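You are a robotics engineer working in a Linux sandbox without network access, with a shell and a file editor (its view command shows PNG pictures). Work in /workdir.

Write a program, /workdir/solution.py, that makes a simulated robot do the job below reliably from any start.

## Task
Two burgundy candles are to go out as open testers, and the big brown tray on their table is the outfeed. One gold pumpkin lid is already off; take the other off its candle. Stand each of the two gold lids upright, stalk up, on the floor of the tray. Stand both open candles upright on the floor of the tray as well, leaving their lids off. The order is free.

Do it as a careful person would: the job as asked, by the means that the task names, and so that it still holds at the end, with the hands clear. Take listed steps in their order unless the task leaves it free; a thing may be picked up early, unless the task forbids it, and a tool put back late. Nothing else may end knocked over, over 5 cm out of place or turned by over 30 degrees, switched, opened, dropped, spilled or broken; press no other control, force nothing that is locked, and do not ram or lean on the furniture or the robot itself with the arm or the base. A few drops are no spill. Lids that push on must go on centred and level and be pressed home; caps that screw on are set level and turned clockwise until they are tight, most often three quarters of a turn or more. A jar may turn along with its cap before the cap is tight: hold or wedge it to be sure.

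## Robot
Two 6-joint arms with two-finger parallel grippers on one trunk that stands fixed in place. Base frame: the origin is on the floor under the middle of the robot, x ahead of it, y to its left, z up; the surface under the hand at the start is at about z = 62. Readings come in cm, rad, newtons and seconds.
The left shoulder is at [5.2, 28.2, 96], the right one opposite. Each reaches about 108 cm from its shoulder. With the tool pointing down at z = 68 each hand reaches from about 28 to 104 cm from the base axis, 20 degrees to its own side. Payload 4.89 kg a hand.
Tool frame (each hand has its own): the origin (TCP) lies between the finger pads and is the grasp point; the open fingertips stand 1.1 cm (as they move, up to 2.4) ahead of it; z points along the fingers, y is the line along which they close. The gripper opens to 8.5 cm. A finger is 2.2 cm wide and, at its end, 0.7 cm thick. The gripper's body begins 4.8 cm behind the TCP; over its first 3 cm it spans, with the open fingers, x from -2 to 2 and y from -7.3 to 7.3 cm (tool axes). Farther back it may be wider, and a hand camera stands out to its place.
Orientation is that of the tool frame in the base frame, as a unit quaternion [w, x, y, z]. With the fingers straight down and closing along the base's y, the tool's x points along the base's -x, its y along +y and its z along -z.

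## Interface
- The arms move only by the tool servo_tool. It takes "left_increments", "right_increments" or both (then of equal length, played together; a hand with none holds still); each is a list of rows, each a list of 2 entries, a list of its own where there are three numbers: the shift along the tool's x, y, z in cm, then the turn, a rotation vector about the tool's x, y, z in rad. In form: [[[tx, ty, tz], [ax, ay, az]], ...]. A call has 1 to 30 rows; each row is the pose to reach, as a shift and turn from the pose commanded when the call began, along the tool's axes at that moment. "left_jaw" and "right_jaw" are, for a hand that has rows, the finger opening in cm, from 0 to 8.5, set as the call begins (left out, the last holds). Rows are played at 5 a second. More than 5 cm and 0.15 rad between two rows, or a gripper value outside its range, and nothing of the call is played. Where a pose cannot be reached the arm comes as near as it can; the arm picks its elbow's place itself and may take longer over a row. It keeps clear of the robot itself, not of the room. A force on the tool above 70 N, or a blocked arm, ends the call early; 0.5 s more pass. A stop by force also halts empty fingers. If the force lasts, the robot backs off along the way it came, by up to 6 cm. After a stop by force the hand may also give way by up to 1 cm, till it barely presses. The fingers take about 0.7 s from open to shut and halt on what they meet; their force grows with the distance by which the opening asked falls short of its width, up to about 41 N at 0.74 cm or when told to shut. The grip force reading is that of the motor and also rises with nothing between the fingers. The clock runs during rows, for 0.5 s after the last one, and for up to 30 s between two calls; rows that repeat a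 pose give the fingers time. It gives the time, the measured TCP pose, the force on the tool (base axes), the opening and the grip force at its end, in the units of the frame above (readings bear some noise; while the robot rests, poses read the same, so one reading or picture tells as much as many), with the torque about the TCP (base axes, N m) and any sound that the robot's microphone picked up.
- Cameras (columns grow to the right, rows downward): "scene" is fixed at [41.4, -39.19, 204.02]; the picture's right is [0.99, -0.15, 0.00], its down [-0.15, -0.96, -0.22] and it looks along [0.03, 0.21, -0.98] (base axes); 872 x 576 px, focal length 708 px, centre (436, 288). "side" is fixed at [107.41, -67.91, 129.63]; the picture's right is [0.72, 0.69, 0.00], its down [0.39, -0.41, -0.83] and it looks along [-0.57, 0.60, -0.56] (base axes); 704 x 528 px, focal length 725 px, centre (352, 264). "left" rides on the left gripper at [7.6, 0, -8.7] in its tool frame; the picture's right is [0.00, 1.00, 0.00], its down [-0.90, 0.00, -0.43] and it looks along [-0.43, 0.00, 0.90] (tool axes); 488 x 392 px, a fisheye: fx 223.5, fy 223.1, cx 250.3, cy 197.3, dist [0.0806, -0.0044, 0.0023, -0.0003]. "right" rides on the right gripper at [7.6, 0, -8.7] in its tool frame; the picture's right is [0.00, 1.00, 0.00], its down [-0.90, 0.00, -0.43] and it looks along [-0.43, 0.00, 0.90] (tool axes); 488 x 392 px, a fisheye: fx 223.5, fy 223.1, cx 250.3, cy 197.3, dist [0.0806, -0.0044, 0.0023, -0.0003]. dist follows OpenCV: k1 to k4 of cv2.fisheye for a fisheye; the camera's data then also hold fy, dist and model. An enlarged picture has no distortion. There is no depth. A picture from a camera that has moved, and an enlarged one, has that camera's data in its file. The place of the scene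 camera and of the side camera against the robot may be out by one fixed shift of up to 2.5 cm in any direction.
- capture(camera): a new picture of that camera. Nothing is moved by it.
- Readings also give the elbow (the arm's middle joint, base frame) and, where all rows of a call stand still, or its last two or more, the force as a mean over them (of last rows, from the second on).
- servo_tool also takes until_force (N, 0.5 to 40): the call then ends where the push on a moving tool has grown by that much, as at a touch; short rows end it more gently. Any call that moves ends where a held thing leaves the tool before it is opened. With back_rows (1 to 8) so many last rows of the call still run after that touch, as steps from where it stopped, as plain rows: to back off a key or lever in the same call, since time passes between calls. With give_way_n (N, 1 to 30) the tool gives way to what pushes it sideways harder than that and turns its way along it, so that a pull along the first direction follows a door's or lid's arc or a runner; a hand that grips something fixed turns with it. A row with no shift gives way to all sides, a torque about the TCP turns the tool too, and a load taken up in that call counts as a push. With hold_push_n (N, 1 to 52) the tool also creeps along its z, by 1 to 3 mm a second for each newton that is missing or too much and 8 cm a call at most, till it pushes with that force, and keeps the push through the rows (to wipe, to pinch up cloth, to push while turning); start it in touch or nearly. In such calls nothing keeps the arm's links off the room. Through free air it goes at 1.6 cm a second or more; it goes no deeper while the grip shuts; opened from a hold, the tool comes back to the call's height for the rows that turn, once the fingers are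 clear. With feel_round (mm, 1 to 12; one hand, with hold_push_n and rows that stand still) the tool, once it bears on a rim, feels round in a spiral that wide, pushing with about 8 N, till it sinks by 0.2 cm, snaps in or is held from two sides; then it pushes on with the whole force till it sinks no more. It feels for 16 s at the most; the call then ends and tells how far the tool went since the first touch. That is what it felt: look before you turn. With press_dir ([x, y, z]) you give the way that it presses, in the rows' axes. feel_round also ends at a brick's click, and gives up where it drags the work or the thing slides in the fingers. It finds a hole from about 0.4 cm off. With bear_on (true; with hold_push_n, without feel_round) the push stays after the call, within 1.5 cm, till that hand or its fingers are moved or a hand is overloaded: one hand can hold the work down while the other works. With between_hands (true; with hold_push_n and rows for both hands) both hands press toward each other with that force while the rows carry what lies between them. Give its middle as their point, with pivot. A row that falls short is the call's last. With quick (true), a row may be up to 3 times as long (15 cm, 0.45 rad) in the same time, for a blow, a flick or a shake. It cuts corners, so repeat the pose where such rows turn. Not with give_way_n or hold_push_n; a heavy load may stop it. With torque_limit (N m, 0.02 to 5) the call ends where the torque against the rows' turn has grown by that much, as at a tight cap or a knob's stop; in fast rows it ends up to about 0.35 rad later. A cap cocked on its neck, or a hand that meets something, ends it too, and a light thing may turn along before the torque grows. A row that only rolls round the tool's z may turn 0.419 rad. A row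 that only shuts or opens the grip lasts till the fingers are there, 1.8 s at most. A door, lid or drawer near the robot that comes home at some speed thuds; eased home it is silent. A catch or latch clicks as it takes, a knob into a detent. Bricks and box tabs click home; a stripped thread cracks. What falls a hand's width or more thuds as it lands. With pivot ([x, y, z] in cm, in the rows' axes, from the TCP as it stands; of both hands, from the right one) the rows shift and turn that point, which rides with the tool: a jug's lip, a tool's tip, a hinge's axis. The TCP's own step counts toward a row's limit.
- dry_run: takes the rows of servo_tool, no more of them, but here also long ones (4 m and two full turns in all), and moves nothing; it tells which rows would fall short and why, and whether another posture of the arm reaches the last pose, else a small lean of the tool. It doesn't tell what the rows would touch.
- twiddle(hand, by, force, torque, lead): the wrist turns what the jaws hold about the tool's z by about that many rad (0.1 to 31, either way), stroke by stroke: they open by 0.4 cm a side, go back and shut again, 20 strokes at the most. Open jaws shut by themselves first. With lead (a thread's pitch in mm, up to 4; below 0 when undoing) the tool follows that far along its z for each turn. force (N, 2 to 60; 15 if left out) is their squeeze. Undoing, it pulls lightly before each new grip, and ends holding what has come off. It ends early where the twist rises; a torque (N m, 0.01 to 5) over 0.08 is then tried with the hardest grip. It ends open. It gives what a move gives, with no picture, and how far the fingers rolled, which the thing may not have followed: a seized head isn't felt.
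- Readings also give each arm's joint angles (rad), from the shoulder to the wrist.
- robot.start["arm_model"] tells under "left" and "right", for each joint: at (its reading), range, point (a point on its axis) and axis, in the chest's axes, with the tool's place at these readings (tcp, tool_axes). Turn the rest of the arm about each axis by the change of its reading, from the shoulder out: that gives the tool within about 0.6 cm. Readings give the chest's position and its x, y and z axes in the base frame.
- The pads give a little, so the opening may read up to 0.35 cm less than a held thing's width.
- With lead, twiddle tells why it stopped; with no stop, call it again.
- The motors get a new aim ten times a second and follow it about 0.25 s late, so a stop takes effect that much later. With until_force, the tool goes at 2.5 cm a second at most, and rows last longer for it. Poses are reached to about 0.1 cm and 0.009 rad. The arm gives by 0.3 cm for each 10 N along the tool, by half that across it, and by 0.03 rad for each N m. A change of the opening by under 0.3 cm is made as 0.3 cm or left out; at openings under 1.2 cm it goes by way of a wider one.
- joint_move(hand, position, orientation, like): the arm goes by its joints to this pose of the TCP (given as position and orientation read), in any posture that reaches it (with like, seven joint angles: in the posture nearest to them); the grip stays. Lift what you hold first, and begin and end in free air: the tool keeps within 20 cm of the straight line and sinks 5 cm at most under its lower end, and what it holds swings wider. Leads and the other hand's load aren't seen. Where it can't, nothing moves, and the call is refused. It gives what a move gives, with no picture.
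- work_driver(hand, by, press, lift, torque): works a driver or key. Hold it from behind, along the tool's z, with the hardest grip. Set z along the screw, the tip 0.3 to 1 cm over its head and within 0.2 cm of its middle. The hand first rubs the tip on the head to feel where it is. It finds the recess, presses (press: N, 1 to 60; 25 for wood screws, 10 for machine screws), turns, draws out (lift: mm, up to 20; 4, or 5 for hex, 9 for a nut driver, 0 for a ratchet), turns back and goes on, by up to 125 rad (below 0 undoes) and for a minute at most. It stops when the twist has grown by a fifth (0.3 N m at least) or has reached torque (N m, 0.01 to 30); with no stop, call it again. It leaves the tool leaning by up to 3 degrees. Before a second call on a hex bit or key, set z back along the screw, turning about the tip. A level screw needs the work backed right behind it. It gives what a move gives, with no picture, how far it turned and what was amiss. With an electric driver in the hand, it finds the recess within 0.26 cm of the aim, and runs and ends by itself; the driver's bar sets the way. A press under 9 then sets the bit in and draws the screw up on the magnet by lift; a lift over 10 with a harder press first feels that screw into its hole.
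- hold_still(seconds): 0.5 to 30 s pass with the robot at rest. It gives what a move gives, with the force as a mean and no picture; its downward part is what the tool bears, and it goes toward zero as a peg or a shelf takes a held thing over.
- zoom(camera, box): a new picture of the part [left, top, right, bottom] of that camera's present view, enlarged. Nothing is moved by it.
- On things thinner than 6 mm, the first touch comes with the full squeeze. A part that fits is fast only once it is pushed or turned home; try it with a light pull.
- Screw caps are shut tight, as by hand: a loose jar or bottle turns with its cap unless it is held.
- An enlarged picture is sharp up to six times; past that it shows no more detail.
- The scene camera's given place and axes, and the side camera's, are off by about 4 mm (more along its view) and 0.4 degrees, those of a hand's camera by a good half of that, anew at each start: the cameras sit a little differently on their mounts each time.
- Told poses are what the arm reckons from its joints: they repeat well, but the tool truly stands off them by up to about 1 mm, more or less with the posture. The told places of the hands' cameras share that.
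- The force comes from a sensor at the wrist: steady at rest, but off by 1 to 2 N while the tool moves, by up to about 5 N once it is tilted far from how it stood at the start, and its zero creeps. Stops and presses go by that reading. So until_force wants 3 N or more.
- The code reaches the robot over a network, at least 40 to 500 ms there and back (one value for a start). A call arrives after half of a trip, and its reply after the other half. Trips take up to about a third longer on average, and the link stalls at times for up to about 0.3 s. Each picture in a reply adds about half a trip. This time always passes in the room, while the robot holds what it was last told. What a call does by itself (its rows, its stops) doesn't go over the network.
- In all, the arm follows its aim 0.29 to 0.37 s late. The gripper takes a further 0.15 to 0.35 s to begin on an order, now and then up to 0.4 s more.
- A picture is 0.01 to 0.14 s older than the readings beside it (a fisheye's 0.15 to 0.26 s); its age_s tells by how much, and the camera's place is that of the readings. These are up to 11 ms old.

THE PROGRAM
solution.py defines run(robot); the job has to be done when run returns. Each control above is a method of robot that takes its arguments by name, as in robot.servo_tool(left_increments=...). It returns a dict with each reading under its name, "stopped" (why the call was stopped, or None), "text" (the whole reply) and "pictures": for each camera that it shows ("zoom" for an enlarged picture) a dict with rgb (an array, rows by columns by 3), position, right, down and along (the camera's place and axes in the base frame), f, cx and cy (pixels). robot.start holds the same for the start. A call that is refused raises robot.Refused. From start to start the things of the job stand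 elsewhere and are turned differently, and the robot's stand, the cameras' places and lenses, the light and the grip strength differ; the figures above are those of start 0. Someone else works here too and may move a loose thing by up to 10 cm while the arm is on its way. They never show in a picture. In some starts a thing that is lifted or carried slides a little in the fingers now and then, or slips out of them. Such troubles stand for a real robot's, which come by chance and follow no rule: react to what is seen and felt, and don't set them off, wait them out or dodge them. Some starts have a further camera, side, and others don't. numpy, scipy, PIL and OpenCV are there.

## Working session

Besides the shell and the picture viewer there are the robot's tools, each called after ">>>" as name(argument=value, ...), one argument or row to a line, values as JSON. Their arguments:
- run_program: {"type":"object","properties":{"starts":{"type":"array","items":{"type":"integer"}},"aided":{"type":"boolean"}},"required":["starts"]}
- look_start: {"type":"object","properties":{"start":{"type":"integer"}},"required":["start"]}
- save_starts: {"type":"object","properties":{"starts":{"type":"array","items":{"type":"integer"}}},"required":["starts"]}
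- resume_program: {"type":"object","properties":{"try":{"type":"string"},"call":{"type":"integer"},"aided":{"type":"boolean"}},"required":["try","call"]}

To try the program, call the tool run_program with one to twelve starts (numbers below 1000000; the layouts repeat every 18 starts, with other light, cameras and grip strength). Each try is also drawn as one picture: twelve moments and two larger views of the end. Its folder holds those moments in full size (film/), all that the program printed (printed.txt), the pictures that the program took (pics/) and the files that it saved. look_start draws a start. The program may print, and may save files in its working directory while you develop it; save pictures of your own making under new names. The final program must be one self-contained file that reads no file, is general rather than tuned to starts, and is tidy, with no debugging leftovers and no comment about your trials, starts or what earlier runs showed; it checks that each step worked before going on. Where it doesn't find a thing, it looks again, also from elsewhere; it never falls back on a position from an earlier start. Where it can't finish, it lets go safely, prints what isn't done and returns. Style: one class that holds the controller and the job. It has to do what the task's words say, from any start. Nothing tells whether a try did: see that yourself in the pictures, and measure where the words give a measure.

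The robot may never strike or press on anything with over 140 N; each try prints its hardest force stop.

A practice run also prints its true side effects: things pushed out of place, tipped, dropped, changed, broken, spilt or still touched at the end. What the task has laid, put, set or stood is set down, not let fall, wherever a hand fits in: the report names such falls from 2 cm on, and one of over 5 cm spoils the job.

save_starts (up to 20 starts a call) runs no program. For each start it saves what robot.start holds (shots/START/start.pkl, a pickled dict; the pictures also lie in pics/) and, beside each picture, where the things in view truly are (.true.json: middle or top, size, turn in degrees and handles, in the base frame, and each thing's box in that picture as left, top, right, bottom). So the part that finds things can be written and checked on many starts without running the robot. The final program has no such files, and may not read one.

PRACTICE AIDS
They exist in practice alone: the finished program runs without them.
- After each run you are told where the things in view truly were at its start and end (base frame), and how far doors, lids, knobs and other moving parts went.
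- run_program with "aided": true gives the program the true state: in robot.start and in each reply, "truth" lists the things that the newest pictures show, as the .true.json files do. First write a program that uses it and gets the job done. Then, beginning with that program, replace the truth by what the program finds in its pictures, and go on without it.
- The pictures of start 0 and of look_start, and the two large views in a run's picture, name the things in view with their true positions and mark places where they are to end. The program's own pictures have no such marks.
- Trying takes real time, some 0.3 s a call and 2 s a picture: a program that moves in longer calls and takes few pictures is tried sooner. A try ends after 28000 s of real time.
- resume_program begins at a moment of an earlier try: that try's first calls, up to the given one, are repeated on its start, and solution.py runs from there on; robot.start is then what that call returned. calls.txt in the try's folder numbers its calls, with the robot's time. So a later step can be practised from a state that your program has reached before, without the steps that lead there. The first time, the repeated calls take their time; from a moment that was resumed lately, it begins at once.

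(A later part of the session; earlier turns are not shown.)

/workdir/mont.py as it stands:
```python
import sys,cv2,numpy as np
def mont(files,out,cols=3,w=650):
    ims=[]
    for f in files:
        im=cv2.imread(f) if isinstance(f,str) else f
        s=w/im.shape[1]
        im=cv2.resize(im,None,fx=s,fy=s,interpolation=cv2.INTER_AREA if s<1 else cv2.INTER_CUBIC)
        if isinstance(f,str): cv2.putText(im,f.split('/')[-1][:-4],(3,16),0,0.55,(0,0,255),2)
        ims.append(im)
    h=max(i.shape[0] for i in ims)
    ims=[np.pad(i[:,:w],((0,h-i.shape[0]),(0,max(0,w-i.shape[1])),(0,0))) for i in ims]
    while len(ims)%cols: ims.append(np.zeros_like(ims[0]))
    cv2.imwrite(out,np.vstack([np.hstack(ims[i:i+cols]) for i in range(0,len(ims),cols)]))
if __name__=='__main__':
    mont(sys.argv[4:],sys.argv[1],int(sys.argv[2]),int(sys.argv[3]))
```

View /workdir/my/m.png

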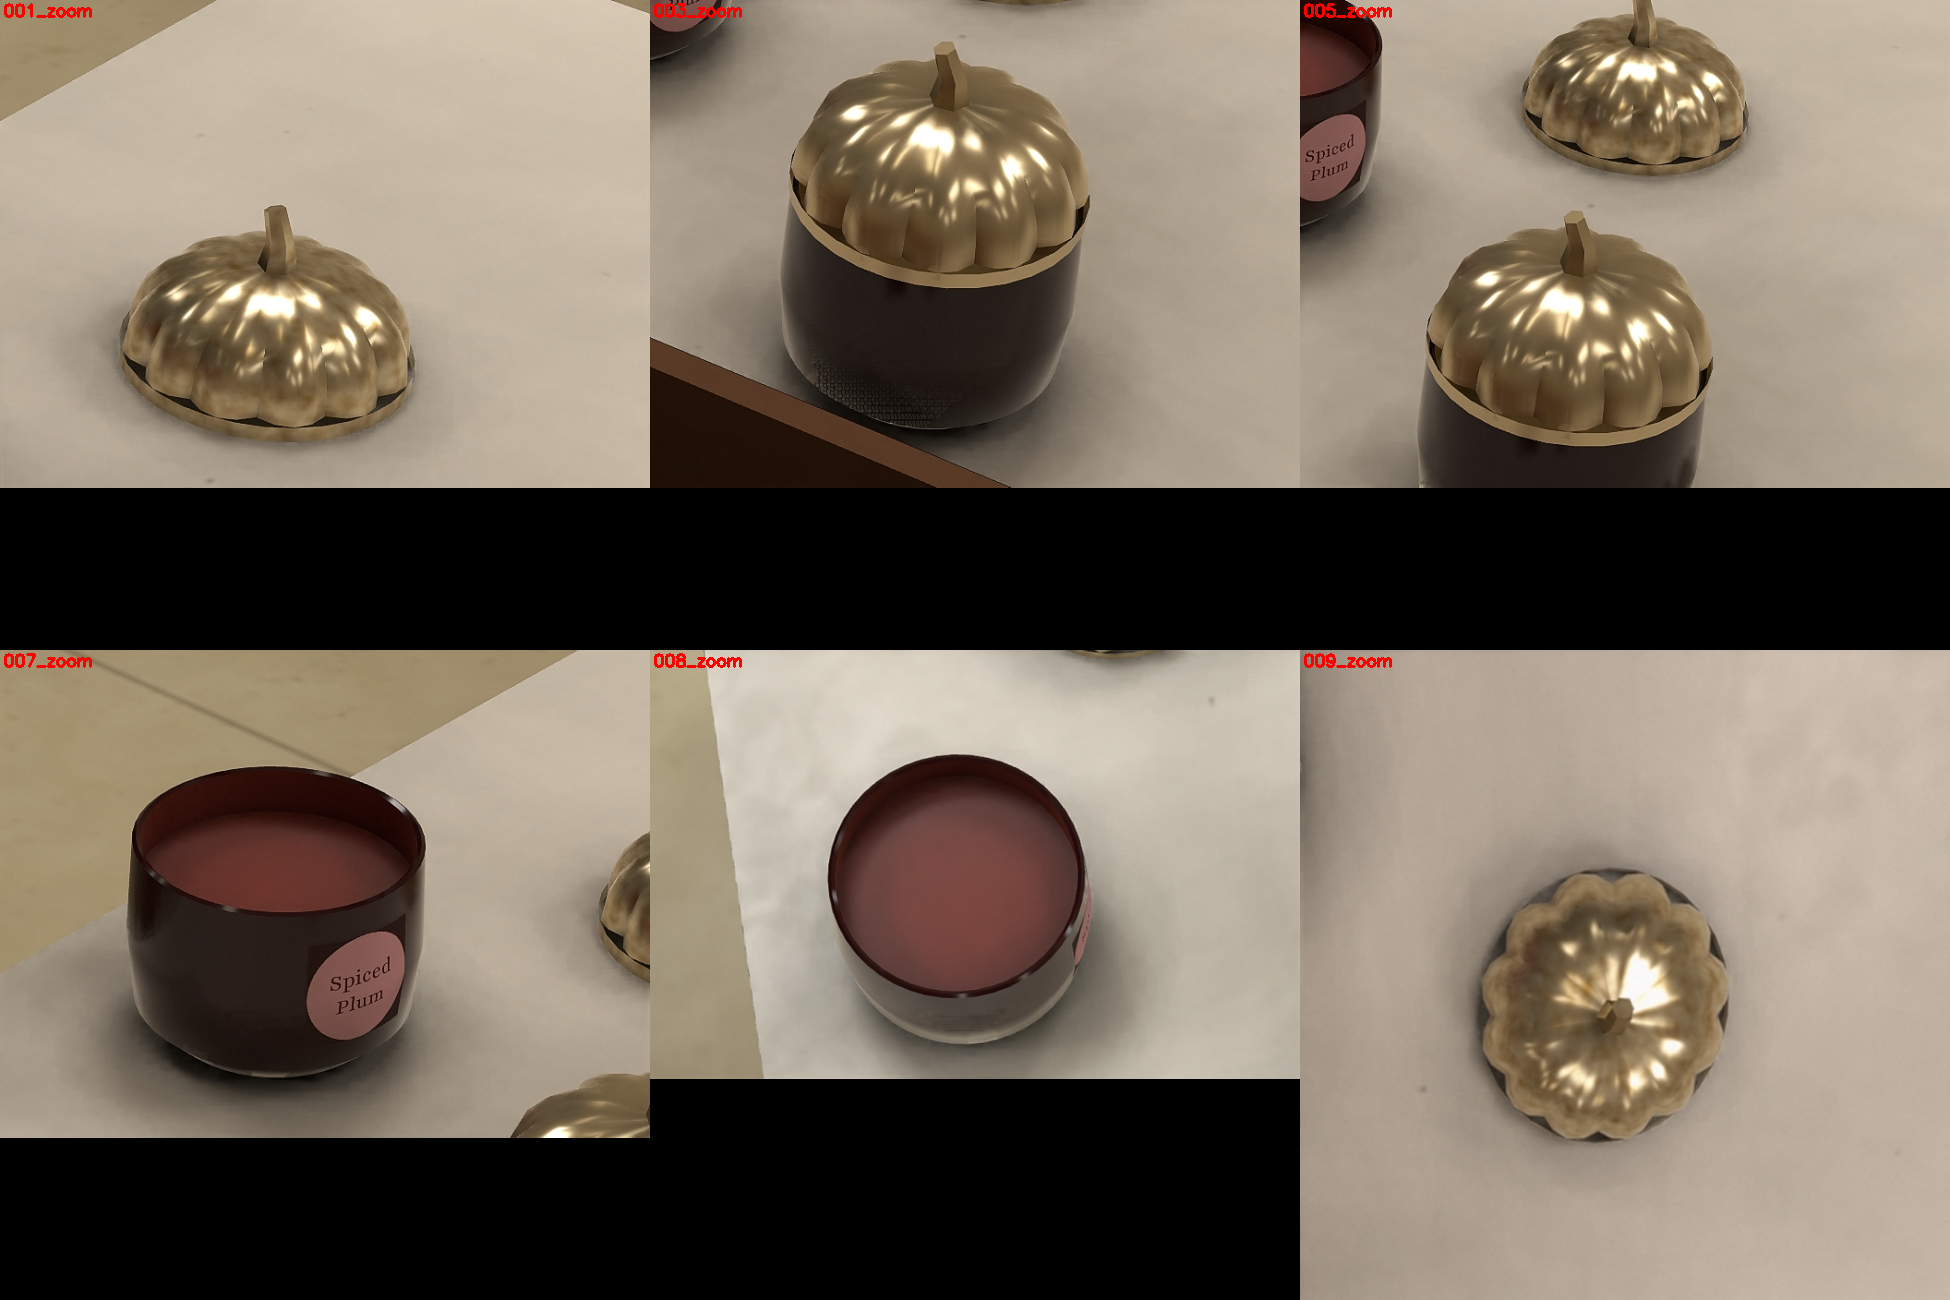

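```bash
cd /workdir; cat > expbase.py <<'E'
import numpy as np, pickle
from scipy.spatial.transform import Rotation as Ro
def down(yaw=0.,tilt=0.):
    return Ro.from_euler('z',yaw)*Ro.from_euler('y',np.pi-tilt)
class B:
    def __init__(s,robot):
        s.r=robot; s.st=robot.start
    def pose(s,h):
        q=s.st[h+'_orientation']
        return np.array(s.st[h+'_position'],float),Ro.from_quat([q[1],q[2],q[3],q[0]])
    def show(s,h,tag=''):
        t=s.st
        print(tag,'t',t['time'],h,t[h+'_position'],'F',t[h+'_contact_force'],t.get(h+'_mean force'),'T',t[h+'_ft_torque'],'w',t[h+'_width'],t[h+'_grasp_force'],'stop',t['stopped'], [k+str(t[k]) for k in t if 'sound' in k or 'heard' in k])
    def truth(s,tag=''):
        print('   ',tag,[(t['name'][:5],t['centre'],t['tilt'],t['yaw']) for t in s.st['truth'] if 'centre' in t])
    def go(s,h,p,R=None,jaw=None,step=4.,**kw):
        p0,R0=s.pose(h)
        if R is None: R=R0
        d=R0.inv().apply(np.array(p)-p0); w=(R0.inv()*R).as_rotvec()
        n=int(max(2,np.ceil(1.5*np.linalg.norm(d)/step),np.ceil(1.5*np.linalg.norm(w)/0.14)))
        if n>30:
            s.go(h,(p0+p)/2,R0*Ro.from_rotvec(w/2),jaw,step,**kw)
            return s.go(h,p,R,jaw,step,**kw)
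        u=np.arange(1,n+1)/n; u=u*u*(3-2*u)
        a={h+'_increments':[[list(d*k),list(w*k)] for k in u]}
        if jaw is not None: a[h+'_jaw']=jaw
        s.st=s.r.servo_tool(**a,**kw)
        return s.st
    def jaw(s,h,w,n=5):
        s.st=s.r.servo_tool(**{h+'_increments':[[[0,0,0],[0,0,0]]]*n,h+'_jaw':w})
    def still(s,t=0.5):
        s.st=s.r.hold_still(seconds=t)
    def zoomat(s,cam,X,rad):
        p=s.r.start['pictures'][cam]
        d=np.array(X)-p['position']; z=d@p['along']
        uv=np.array([p['cx']+p['f']*(d@p['right'])/z,p['cy']+p['f']*(d@p['down'])/z]); r=p['f']*rad/z
        H,W=p['rgb'].shape[:2]
        try: return s.r.zoom(camera=cam,box=[max(0,int(uv[0]-r)),max(0,int(uv[1]-r)),min(W,int(uv[0]+r)),min(H,int(uv[1]+r))])
        except s.r.Refused as e: print(e)
E
cat expbase.py - > solution.py <<'E'
def run(robot):
    b=B(robot); h='left'
    L=np.array([51.8,30.,0]); Z=np.array([0,0,1.])
    b.go(h,L+Z*80,down(),jaw=3.0); b.show(h,'hover')
    robot.capture(camera=h)
    b.go(h,L+Z*73,down()); b.show(h,'pre')
    robot.capture(camera=h); robot.zoom(camera=h,box=[150,120,350,320]); b.zoomat('side',L+Z*69,8)
    b.go(h,L+Z*66,down(),step=0.4,until_force=4); b.show(h,'touch')
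    b.still(); b.show(h,'touch still'); b.zoomat('side',L+Z*69,8)
    p,R=b.pose(h)
    b.go(h,p+Z*0.5); b.show(h,'back')
    b.jaw(h,0); b.show(h,'shut'); b.zoomat('side',L+Z*69,8); robot.capture(camera=h)
    b.go(h,L+Z*80); b.still(1); b.show(h,'lifted'); b.truth(); b.zoomat('side',L+Z*77,8); robot.capture(camera=h)
    b.go(h,L+Z*66,step=1,until_force=4); b.show(h,'set'); b.still(); b.show(h,'set still'); b.truth()
    b.jaw(h,3); b.go(h,L+Z*82); b.still(); b.show(h,'up'); b.truth()
    C=np.array([42.6,12.8,0]); G=C+np.array([0,5.1,0])
    b.go(h,G+Z*82,down(),jaw=2.5); robot.capture(camera=h)
    b.go(h,G+Z*74); robot.capture(camera=h)
    b.go(h,G+Z*67,step=0.4,until_force=4); b.show(h,'touch'); b.still(); b.show(h,'touch still'); b.zoomat('side',C+Z*69,9)
    p,R=b.pose(h)
    b.go(h,p+Z*0.4); b.show(h,'back')
    b.jaw(h,0); b.show(h,'shut'); b.truth(); b.zoomat('side',C+Z*69,9); robot.capture(camera=h)
    b.go(h,G+Z*75,step=1); b.still(1); b.show(h,'lifted'); b.truth(); b.zoomat('side',C+Z*72,9); robot.capture(camera=h)
    b.go(h,G+Z*84,step=3); b.still(5); b.show(h,'lifted'); b.truth(); b.zoomat('side',C+Z*80,9); robot.capture(camera=h)
    b.go(h,G+Z*84+[10,0,0],step=4); b.go(h,G+Z*84,step=4); b.still(1); b.show(h,'shaken'); b.truth()
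    b.go(h,G+Z*73,step=3)
    b.go(h,G+Z*67,step=0.5,until_force=4); b.show(h,'set'); b.still(); b.show(h,'set still'); b.truth()
    b.jaw(h,2.5); b.truth(); b.go(h,G+Z*85); b.still(); b.show(h,'up'); b.truth()
    L=np.array([66.2,3.,0])
    b.go(h,L+Z*85,down(),jaw=3.0); robot.capture(camera=h)
    b.go(h,L+Z*80)
    b.go(h,L+Z*74,down(),step=0.4,until_force=4); b.show(h,'touch')
    b.still(); b.show(h,'touch still'); b.zoomat('side',L+Z*76,8)
    p,R=b.pose(h)
    b.go(h,p+Z*0.5); b.show(h,'back')
    b.jaw(h,0); b.show(h,'shut'); b.truth(); b.zoomat('side',L+Z*76,8); robot.capture(camera=h)
    b.go(h,L+Z*82,step=1); b.still(1); b.show(h,'lifted'); b.truth(); b.zoomat('side',L+Z*75,10); robot.capture(camera=h)
E
```

```text
(no output)
```

>>> run_program(
  starts=[0],
  aided=true,
)

```text
start 0: the program ran to its end; ended at 82 s after 64 calls; force stops 0; side effects: gilt candle/cap is still touched; picture: runs/003_start0/film.png
truly, at the start (base frame, cm): gold pumpkin lid middle [51.8, 30.0, 65.5], turned -180.0 degrees; upper left wreath tray top [62.7, -33.1, 62.4], turned -170.0 degrees; burgundy candle middle [66.2, 3.0, 65.9], turned -130.0 degrees; gold pumpkin lid middle [66.2, 3.0, 73.4], turned -130.0 degrees; burgundy candle middle [42.6, 12.8, 65.9], turned 76.0 degrees; kraft wreath tray middle [62.6, -33.1, 67.2], turned -170.0 degrees
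truly, at the end (base frame, cm): gold pumpkin lid middle [51.8, 30.0, 65.5], turned -180.0 degrees; upper left wreath tray top [62.7, -33.1, 62.4], turned -170.0 degrees; burgundy candle middle [66.2, 3.0, 65.9], turned -130.0 degrees; gold pumpkin lid middle [66.2, 3.0, 78.5], turned -130.0 degrees; burgundy candle middle [42.4, 13.0, 65.9], turned 72.0 degrees; kraft wreath tray middle [62.6, -33.1, 67.2], turned -170.0 degrees
66.2, 3.0, 65.9], 0, -130.0), ('gold ', [66.2, 3.0, 73.4], 0, -130.0), ('burgu', [42.3, 12.9, 79.1], 1, 72.0), ('kraft', [62.6, -33.1, 67.2], 0, -170.0)]
set t 59.8 left [42.62, 17.92, 71.32] F [0.3, -0.6, -5.6] None T [0.36, 0.0, 0.0] w 0.33 36.2 stop stopped in row 9 (left hand): the force on the tool changed by as much as was asked; the commanded pose now lies on the row's line, as far along as the tool got []
set still t 60.9 left [42.64, 17.92, 71.34] F [0.1, -0.7, -5.6] [0.14, -0.68, -5.47] T [0.37, -0.01, -0.02] w 0.33 36.6 stop None []
     [('gold ', [51.8, 30.0, 65.5], 0, -180.0), ('burgu', [66.2, 3.0, 65.9], 0, -130.0), ('gold ', [66.2, 3.0, 73.4], 0, -130.0), ('burgu', [42.3, 13.0, 66.0], 1, 72.0), ('kraft', [62.6, -33.1, 67.2], 0, -170.0)]
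     [('gold ', [51.8, 30.0, 65.5], 0, -180.0), ('burgu', [66.2, 3.0, 65.9], 0, -130.0), ('gold ', [66.2, 3.0, 73.4], 0, -130.0), ('burgu', [42.4, 13.0, 65.9], 0, 72.0), ('kraft', [62.6, -33.1, 67.2], 0, -170.0)]
up t 65.9 left [42.58, 17.89, 84.98] F [0.2, 0.6, -0.3] [0.08, 0.77, -0.36] T [-0.07, 0.03, -0.02] w 2.49 0.0 stop None []
     [('gold ', [51.8, 30.0, 65.5], 0, -180.0), ('burgu', [66.2, 3.0, 65.9], 0, -130.0), ('gold ', [66.2, 3.0, 73.4], 0, -130.0), ('burgu', [42.4, 13.0, 65.9], 0, 72.0), ('kraft', [62.6, -33.1, 67.2], 0, -170.0)]
touch t 73.7 left [66.19, 3.0, 76.27] F [0.3, 0.5, 0.5] None T [-0.04, 0.01, -0.01] w 2.99 0.1 stop stopped in row 16 (left hand): the force on the tool changed by as much as was asked; the commanded pose now lies on the row's line, as far along as the tool got []
touch still t 74.7 left [66.21, 3.1, 76.28] F [-0.1, -0.4, 0.0] [-0.14, -0.11, 0.34] T [0.01, -0.02, -0.02] w 2.99 0.3 stop None []
back t 75.9 left [66.2, 3.09, 76.7] F [0.4, 0.0, -0.4] None T [0.02, 0.05, -0.02] w 2.99 0.0 stop None []
shut t 78.0 left [66.18, 3.09, 76.79] F [1.2, 0.0, 0.2] [0.88, -0.29, 0.0] T [0.02, 0.15, -0.01] w 1.61 40.6 stop None ['heardpop']
     [('gold ', [51.8, 30.0, 65.5], 0, -180.0), ('burgu', [66.2, 3.0, 65.9], 0, -130.0), ('gold ', [66.2, 3.1, 73.4], 0, -130.0), ('burgu', [42.4, 13.0, 65.9], 0, 72.0), ('kraft', [62.6, -33.1, 67.2], 0, -170.0)]
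lifted t 82.1 left [66.23, 2.96, 81.96] F [0.6, 0.9, -1.2] [0.63, 0.88, -1.27] T [-0.12, 0.06, -0.04] w 1.61 40.7 stop None []
     [('gold ', [51.8, 30.0, 65.5], 0, -180.0), ('burgu', [66.2, 3.0, 65.9], 0, -130.0), ('gold ', [66.3, 3.0, 78.5], 0, -130.0), ('burgu', [42.4, 13.0, 65.9], 0, 72.0), ('kraft', [62.6, -33.1, 67.2], 0, -170.0)]
```

```bash
cd /workdir; cut -c1-260 runs/003_start0/printed.txt; ls runs/003_start0/pics/*.png;  python3 mont.py my/m.png 5 400 $(ls runs/003_start0/pics/*.png | grep -v 000_)
```

```text
hover t 1.7 left [51.74, 29.95, 80.02] F [0.6, 0.6, -0.4] None T [-0.07, 0.1, 0.0] w 2.99 0.1 stop None []
pre t 3.1 left [51.82, 30.04, 72.96] F [0.9, -0.4, -0.3] None T [0.07, 0.13, 0.0] w 2.99 0.0 stop None []
touch t 7.7 left [51.83, 29.99, 68.43] F [0.1, 0.3, -0.2] None T [-0.05, 0.0, 0.01] w 2.99 0.0 stop stopped in row 18 (left hand): the force on the tool changed by as much as was asked; the commanded pose now lies on the row's line, as far along as the tool go
touch still t 8.8 left [51.84, 29.99, 68.43] F [0.0, 0.3, -0.1] [-0.04, 0.4, 0.07] T [-0.06, 0.01, 0.01] w 2.99 0.1 stop None []
back t 9.9 left [51.81, 29.98, 68.87] F [0.1, -0.1, -0.1] None T [0.01, 0.0, -0.01] w 2.99 0.0 stop None []
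shut t 12.0 left [51.81, 29.98, 68.87] F [0.1, -0.2, 0.2] [0.06, -0.14, 0.17] T [0.04, 0.01, 0.01] w 1.61 41.4 stop None []
lifted t 15.5 left [51.8, 29.98, 80.06] F [0.2, 0.3, -0.7] [0.18, 0.34, -0.84] T [-0.05, 0.02, -0.02] w 1.61 40.8 stop None []
     [('gold ', [51.8, 30.0, 76.7], 0, -180.0), ('burgu', [66.2, 3.0, 65.9], 0, -130.0), ('gold ', [66.2, 3.0, 73.4], 0, -130.0), ('burgu', [42.6, 12.8, 65.9], 0, 76.0), ('kraft', [62.6, -33.1, 67.2], 0, -170.0)]
set t 21.5 left [51.9, 30.0, 68.86] F [-0.3, 0.5, -0.3] None T [-0.07, -0.1, 0.01] w 1.61 40.7 stop stopped in row 17 (left hand): the force on the tool changed by as much as was asked; the commanded pose now lies on the row's line, as far along as the tool go
set still t 22.6 left [51.89, 30.0, 68.86] F [-0.2, 0.5, 0.3] [-0.09, 0.64, 0.16] T [-0.08, -0.11, 0.01] w 1.61 40.7 stop None []
     [('gold ', [51.9, 30.0, 65.5], 0, -180.0), ('burgu', [66.2, 3.0, 65.9], 0, -130.0), ('gold ', [66.2, 3.0, 73.4], 0, -130.0), ('burgu', [42.6, 12.8, 65.9], 0, 76.0), ('kraft', [62.6, -33.1, 67.2], 0, -170.0)]
up t 27.6 left [51.82, 29.98, 81.98] F [0.2, -0.2, -0.7] [0.13, -0.28, -0.64] T [0.04, 0.01, -0.02] w 3.04 0.0 stop None []
     [('gold ', [51.8, 30.0, 65.5], 0, -180.0), ('burgu', [66.2, 3.0, 65.9], 0, -130.0), ('gold ', [66.2, 3.0, 73.4], 0, -130.0), ('burgu', [42.6, 12.8, 65.9], 0, 76.0), ('kraft', [62.6, -33.1, 67.2], 0, -170.0)]
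touch t 34.9 left [42.65, 17.92, 70.39] F [1.1, -0.3, 1.4] None T [0.03, 0.09, 0.01] w 2.44 0.0 stop stopped in row 16 (left hand): the force on the tool changed by as much as was asked; the commanded pose now lies on the row's line, as far along as the tool g
touch still t 36.0 left [42.64, 17.91, 70.39] F [0.8, -0.6, 1.2] [0.95, -0.24, 1.37] T [0.08, 0.09, 0.01] w 2.44 0.0 stop None []
back t 37.2 left [42.65, 17.92, 70.84] F [0.3, -0.1, -0.5] None T [0.01, 0.04, 0.0] w 2.44 0.1 stop None []
shut t 39.5 left [42.66, 17.91, 70.83] F [1.3, 2.0, -0.2] [0.95, 1.04, -0.33] T [0.29, 0.07, -0.02] w 0.29 36.6 stop None []
     [('gold ', [51.8, 30.0, 65.5], 0, -180.0), ('burgu', [66.2, 3.0, 65.9], 0, -130.0), ('gold ', [66.2, 3.0, 73.4], 0, -130.0), ('burgu', [42.3, 13.0, 65.9], 0, 72.0), ('kraft', [62.6, -33.1, 67.2], 0, -170.0)]
lifted t 43.3 left [42.58, 17.98, 74.95] F [0.7, 0.2, -5.8] [0.66, -0.04, -5.99] T [0.28, 0.08, -0.01] w 0.29 36.9 stop None []
     [('gold ', [51.8, 30.0, 65.5], 0, -180.0), ('burgu', [66.2, 3.0, 65.9], 0, -130.0), ('gold ', [66.2, 3.0, 73.4], 0, -130.0), ('burgu', [42.2, 13.0, 70.1], 1, 72.0), ('kraft', [62.6, -33.1, 67.2], 0, -170.0)]
lifted t 50.8 left [42.59, 17.84, 84.06] F [0.6, -0.6, -5.7] [0.73, -0.4, -5.55] T [0.38, 0.06, -0.02] w 0.29 36.2 stop None []
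     [('gold ', [51.8, 30.0, 65.5], 0, -180.0), ('burgu', [66.2, 3.0, 65.9], 0, -130.0), ('gold ', [66.2, 3.0, 73.4], 0, -130.0), ('burgu', [42.2, 12.9, 79.2], 1, 72.0), ('kraft', [62.6, -33.1, 67.2], 0, -170.0)]
shaken t 55.5 left [42.59, 17.94, 83.97] F [0.1, -0.1, -6.3] [0.17, -0.07, -6.35] T [0.32, 0.0, -0.02] w 0.29 36.8 stop None []
     [('gold ', [51.8, 30.0, 65.5], 0, -180.0), ('burgu', [66.2, 3.0, 65.9], 0, -130.0), ('gold ', [66.2, 3.0, 73.4], 0, -130.0), ('burgu', [42.3, 12.9, 79.1], 1, 72.0), ('kraft', [62.6, -33.1, 67.2], 0, -170.0)]
set t 59.8 left [42.62, 17.92, 71.32] F [0.3, -0.6, -5.6] None T [0.36, 0.0, 0.0] w 0.33 36.2 stop stopped in row 9 (left hand): the force on the tool changed by as much as was asked; the commanded pose now lies on the row's line, as far along as the tool got 
set still t 60.9 left [42.64, 17.92, 71.34] F [0.1, -0.7, -5.6] [0.14, -0.68, -5.47] T [0.37, -0.01, -0.02] w 0.33 36.6 stop None []
     [('gold ', [51.8, 30.0, 65.5], 0, -180.0), ('burgu', [66.2, 3.0, 65.9], 0, -130.0), ('gold ', [66.2, 3.0, 73.4], 0, -130.0), ('burgu', [42.3, 13.0, 66.0], 1, 72.0), ('kraft', [62.6, -33.1, 67.2], 0, -170.0)]
     [('gold ', [51.8, 30.0, 65.5], 0, -180.0), ('burgu', [66.2, 3.0, 65.9], 0, -130.0), ('gold ', [66.2, 3.0, 73.4], 0, -130.0), ('burgu', [42.4, 13.0, 65.9], 0, 72.0), ('kraft', [62.6, -33.1, 67.2], 0, -170.0)]
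up t 65.9 left [42.58, 17.89, 84.98] F [0.2, 0.6, -0.3] [0.08, 0.77, -0.36] T [-0.07, 0.03, -0.02] w 2.49 0.0 stop None []
     [('gold ', [51.8, 30.0, 65.5], 0, -180.0), ('burgu', [66.2, 3.0, 65.9], 0, -130.0), ('gold ', [66.2, 3.0, 73.4], 0, -130.0), ('burgu', [42.4, 13.0, 65.9], 0, 72.0), ('kraft', [62.6, -33.1, 67.2], 0, -170.0)]
touch t 73.7 left [66.19, 3.0, 76.27] F [0.3, 0.5, 0.5] None T [-0.04, 0.01, -0.01] w 2.99 0.1 stop stopped in row 16 (left hand): the force on the tool changed by as much as was asked; the commanded pose now lies on the row's line, as far along as the tool go
touch still t 74.7 left [66.21, 3.1, 76.28] F [-0.1, -0.4, 0.0] [-0.14, -0.11, 0.34] T [0.01, -0.02, -0.02] w 2.99 0.3 stop None []
back t 75.9 left [66.2, 3.09, 76.7] F [0.4, 0.0, -0.4] None T [0.02, 0.05, -0.02] w 2.99 0.0 stop None []
shut t 78.0 left [66.18, 3.09, 76.79] F [1.2, 0.0, 0.2] [0.88, -0.29, 0.0] T [0.02, 0.15, -0.01] w 1.61 40.6 stop None ['heardpop']
     [('gold ', [51.8, 30.0, 65.5], 0, -180.0), ('burgu', [66.2, 3.0, 65.9], 0, -130.0), ('gold ', [66.2, 3.1, 73.4], 0, -130.0), ('burgu', [42.4, 13.0, 65.9], 0, 72.0), ('kraft', [62.6, -33.1, 67.2], 0, -170.0)]
lifted t 82.1 left [66.23, 2.96, 81.96] F [0.6, 0.9, -1.2] [0.63, 0.88, -1.27] T [-0.12, 0.06, -0.04] w 1.61 40.7 stop None []
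     [('gold ', [51.8, 30.0, 65.5], 0, -180.0), ('burgu', [66.2, 3.0, 65.9], 0, -130.0), ('gold ', [66.3, 3.0, 78.5], 0, -130.0), ('burgu', [42.4, 13.0, 65.9], 0, 72.0), ('kraft', [62.6, -33.1, 67.2], 0, -170.0)]
runs/003_start0/pics/000_left.png
runs/003_start0/pics/000_right.png
runs/003_start0/pics/000_scene.png
runs/003_start0/pics/000_side.png
runs/003_start0/pics/002_left.png
runs/003_start0/pics/004_left.png
runs/003_start0/pics/005_zoom.png
runs/003_start0/pics/006_zoom.png
runs/003_start0/pics/010_zoom.png
runs/003_start0/pics/013_zoom.png
runs/003_start0/pics/014_left.png
runs/003_start0/pics/018_zoom.png
runs/003_start0/pics/019_left.png
runs/003_start0/pics/028_left.png
runs/003_start0/pics/030_left.png
runs/003_start0/pics/034_zoom.png
runs/003_start0/pics/037_zoom.png
runs/003_start0/pics/038_left.png
runs/003_start0/pics/042_zoom.png
runs/003_start0/pics/043_left.png
runs/003_start0/pics/047_zoom.png
runs/003_start0/pics/048_left.png
runs/003_start0/pics/062_left.png
runs/003_start0/pics/067_zoom.png
runs/003_start0/pics/070_zoom.png
runs/003_start0/pics/071_left.png
runs/003_start0/pics/075_zoom.png
runs/003_start0/pics/076_left.png
```

View /workdir/my/m.png

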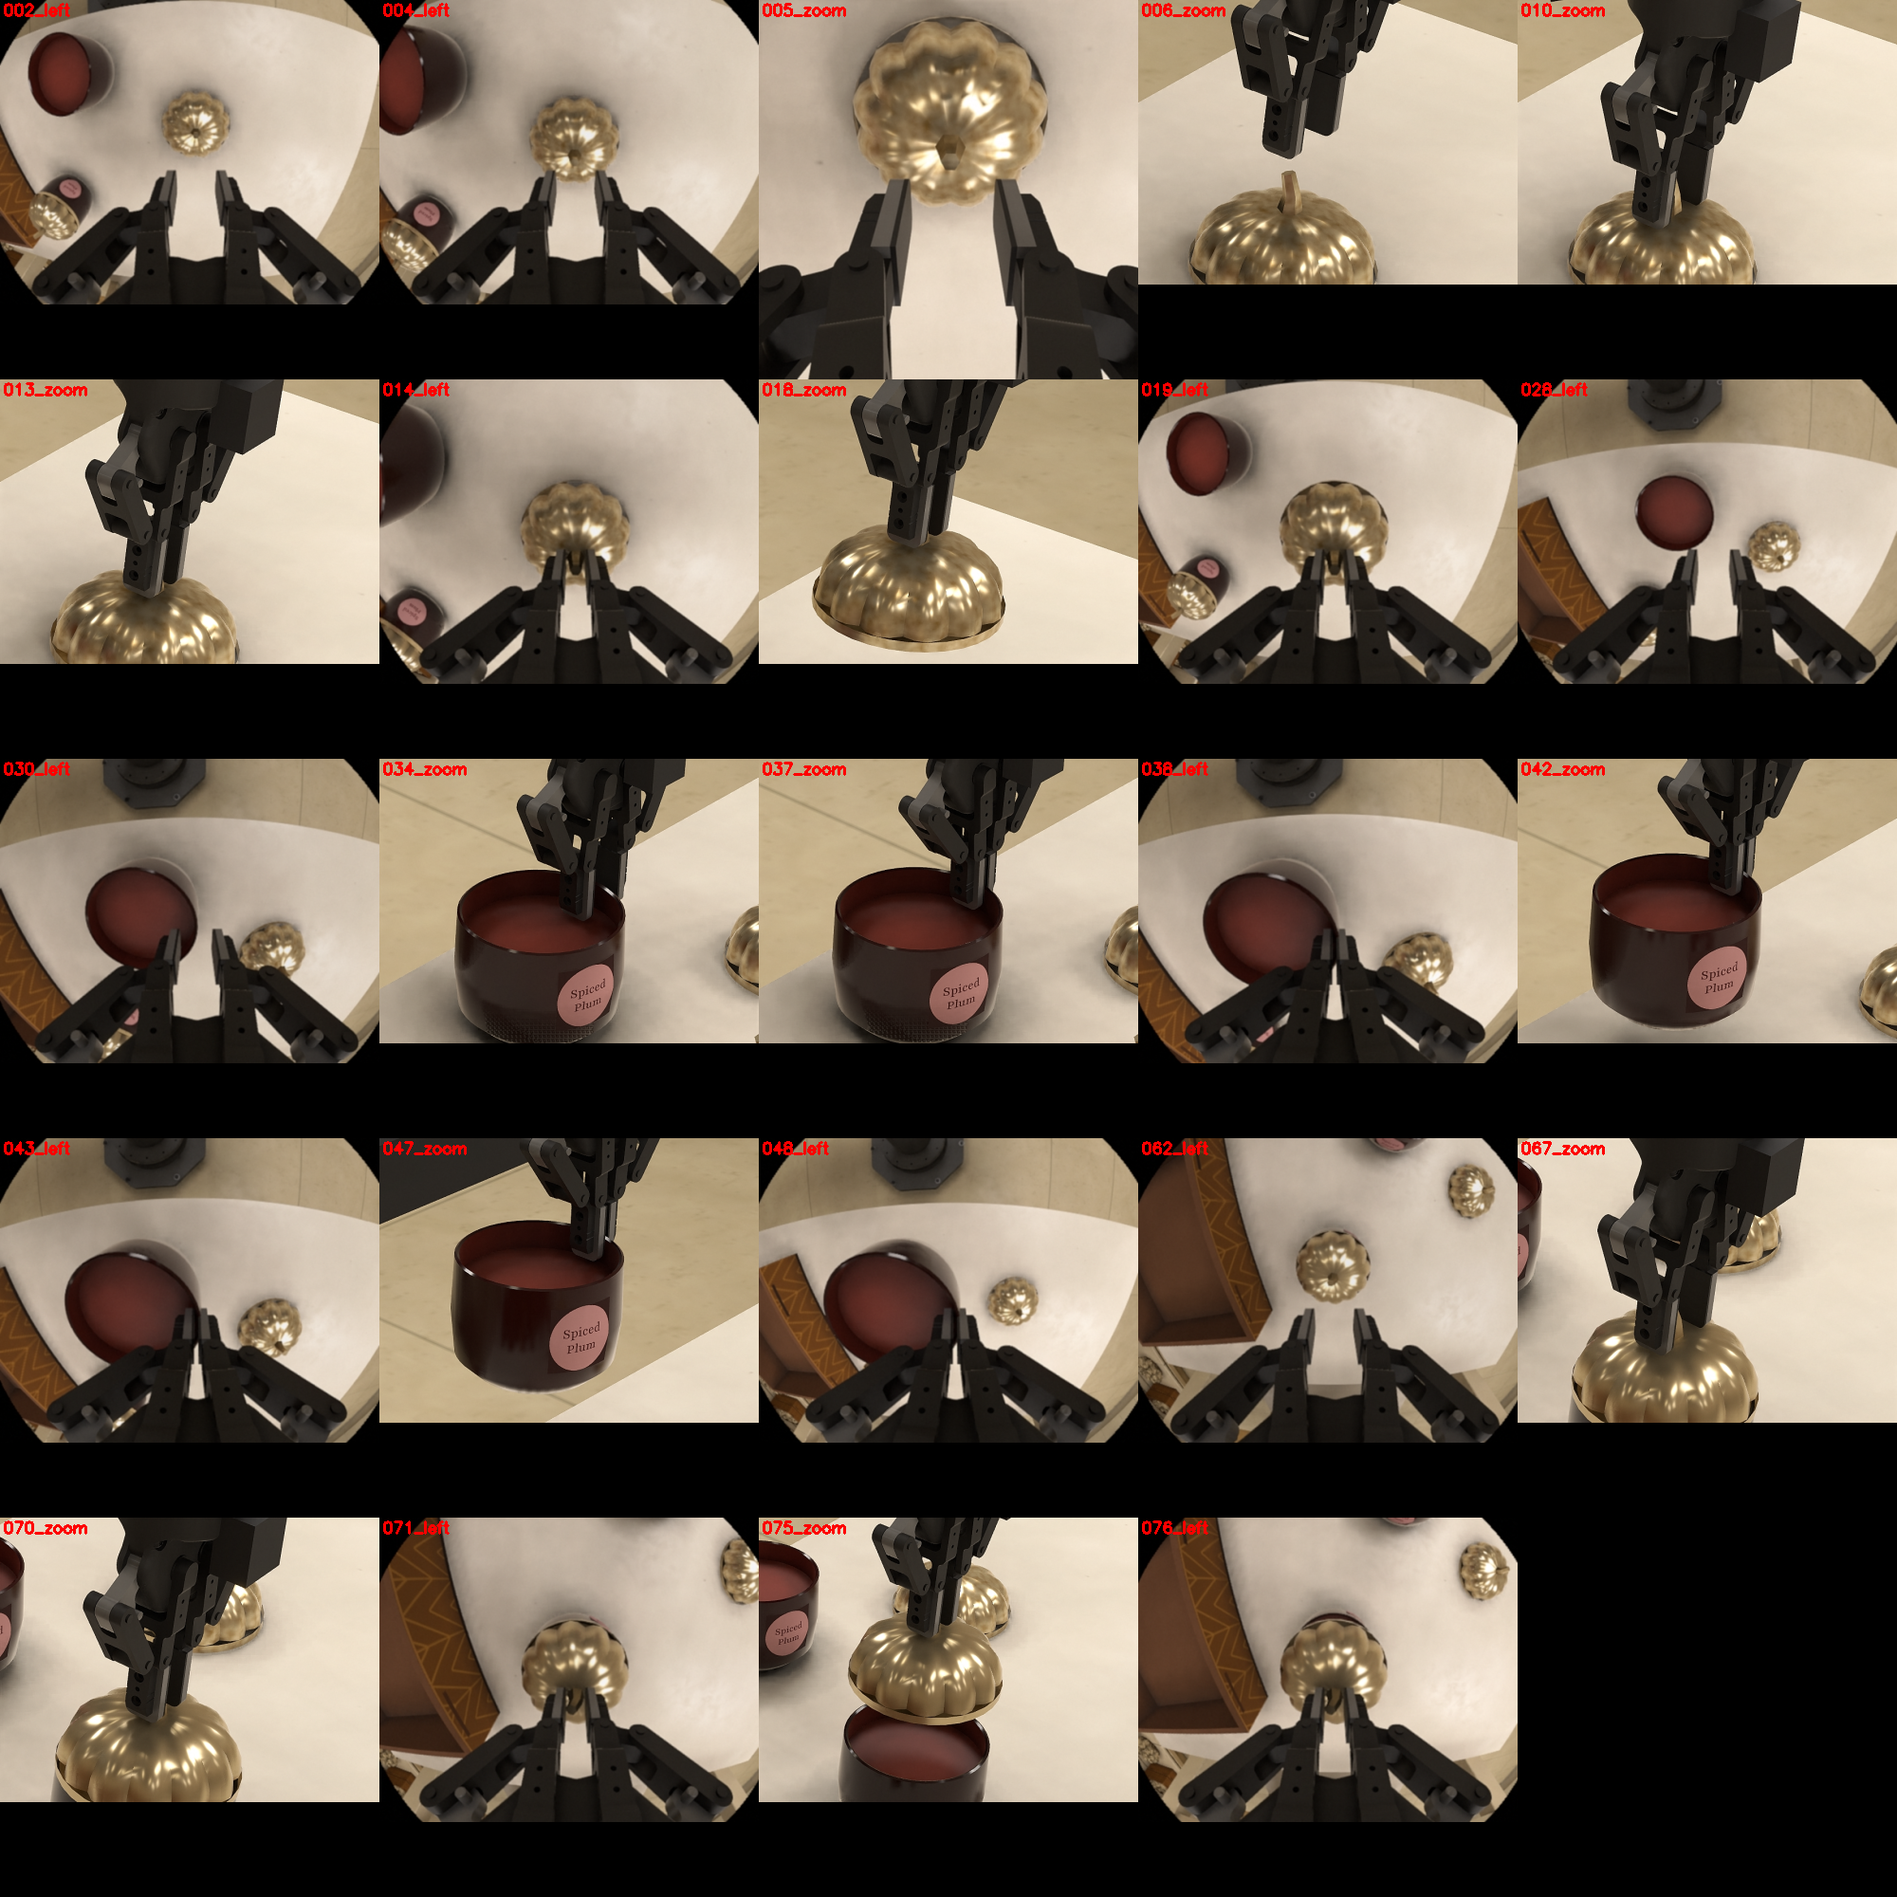

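```bash
cd /workdir; python3 mont.py my/m.png 2 872 shots/12/pics/000_scene.png shots/12/pics/000_side.png shots/11/pics/000_scene.png shots/11/pics/000_side.png shots/7/pics/000_scene.png shots/7/pics/000_side.png
```

```text
(no output)
```

View /workdir/my/m.png

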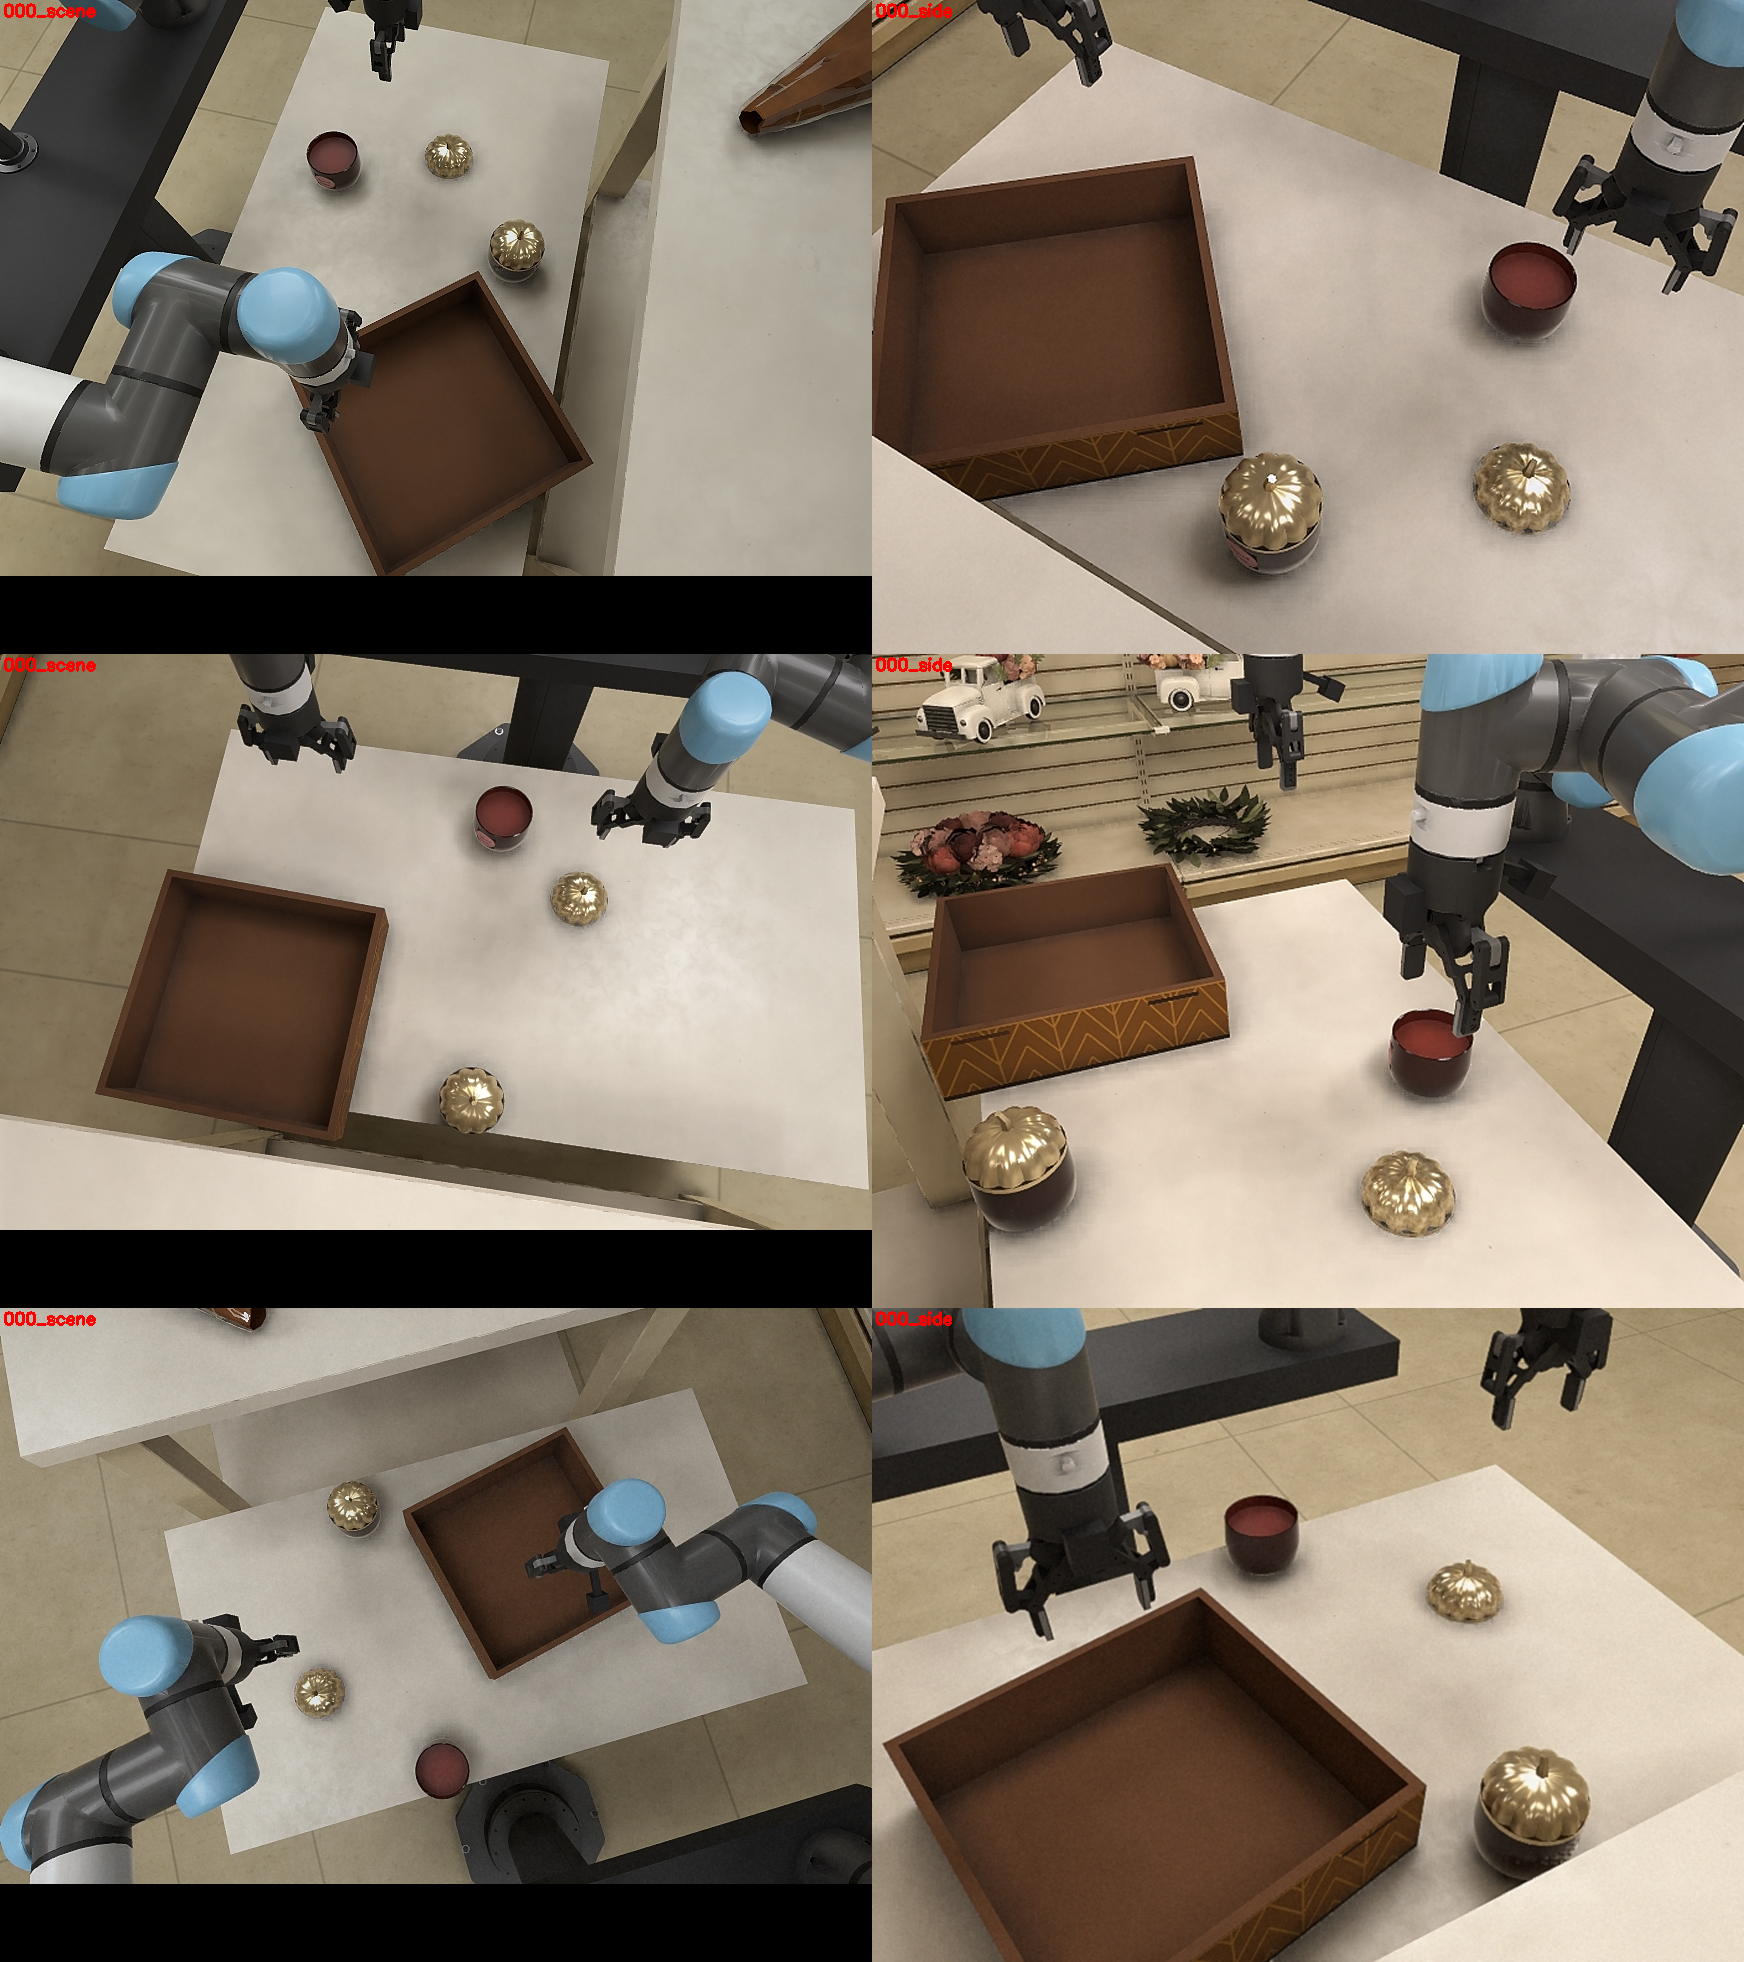

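```bash
cd /workdir; cat > tri.py <<'E'
import pickle,numpy as np
def ray(p,u,v): return p['along']+p['right']*(u-p['cx'])/p['f']+p['down']*(v-p['cy'])/p['f']
def hit(p,u,v,z):
    r=ray(p,u,v); return p['position']+r*(z-p['position'][2])/r[2]
for s,a,b,c in [(12,[(678,0),(615,575)],[(0,353),(280,527)],[(323,8),(609,61),(105,548)]),(7,[(21,147),(630,0)],[(412,527),(703,373)],[(165,223),(693,80),(807,374),(231,545)])]:
    P=pickle.load(open(f'shots/{s}/start.pkl','rb'))['pictures']
    n=np.cross(ray(P['side'],*b[0]),ray(P['side'],*b[1]))
    for uv in a:
        r=ray(P['scene'],*uv); t=((P['side']['position']-P['scene']['position'])@n)/(r@n)
        print(s,P['scene']['position']+t*r)
    print([hit(P['scene'],*uv,62).round(1) for uv in c])
P=pickle.load(open(f'shots/11/start.pkl','rb'))['pictures']
print([hit(P['scene'],*uv,62).round(1) for uv in [(232,729-654),(853,809-654),(867,1189-654)]],[hit(P['scene'],*uv,92).round(1) for uv in [(0,1114-654),(750,1229-654)]])
E
python3 tri.py
```

```text
12 [103.95220411  54.36357852  88.81123867]
12 [104.3420782  -44.6642163   90.68238198]
[array([26.2, 62.9, 62. ]), array([97.6, 63.3, 62. ]), array([ 26.8, -62.9,  62. ])]
7 [110.53519676  72.91309746  90.77912555]
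7 [110.06112276 -36.72279465  87.72251357]
[array([103.4,  66.2,  62. ]), array([103.1, -61.1,  62. ]), array([ 31.8, -60.9,  62. ]), array([32.3, 66.8, 62. ])]
[array([ 28.4, -65.6,  62. ]), array([29.4, 61.7, 62. ]), array([101.1,  61.2,  62. ])] [array([106. , -68.1,  92. ]), array([106.5,  26.5,  92. ])]
```

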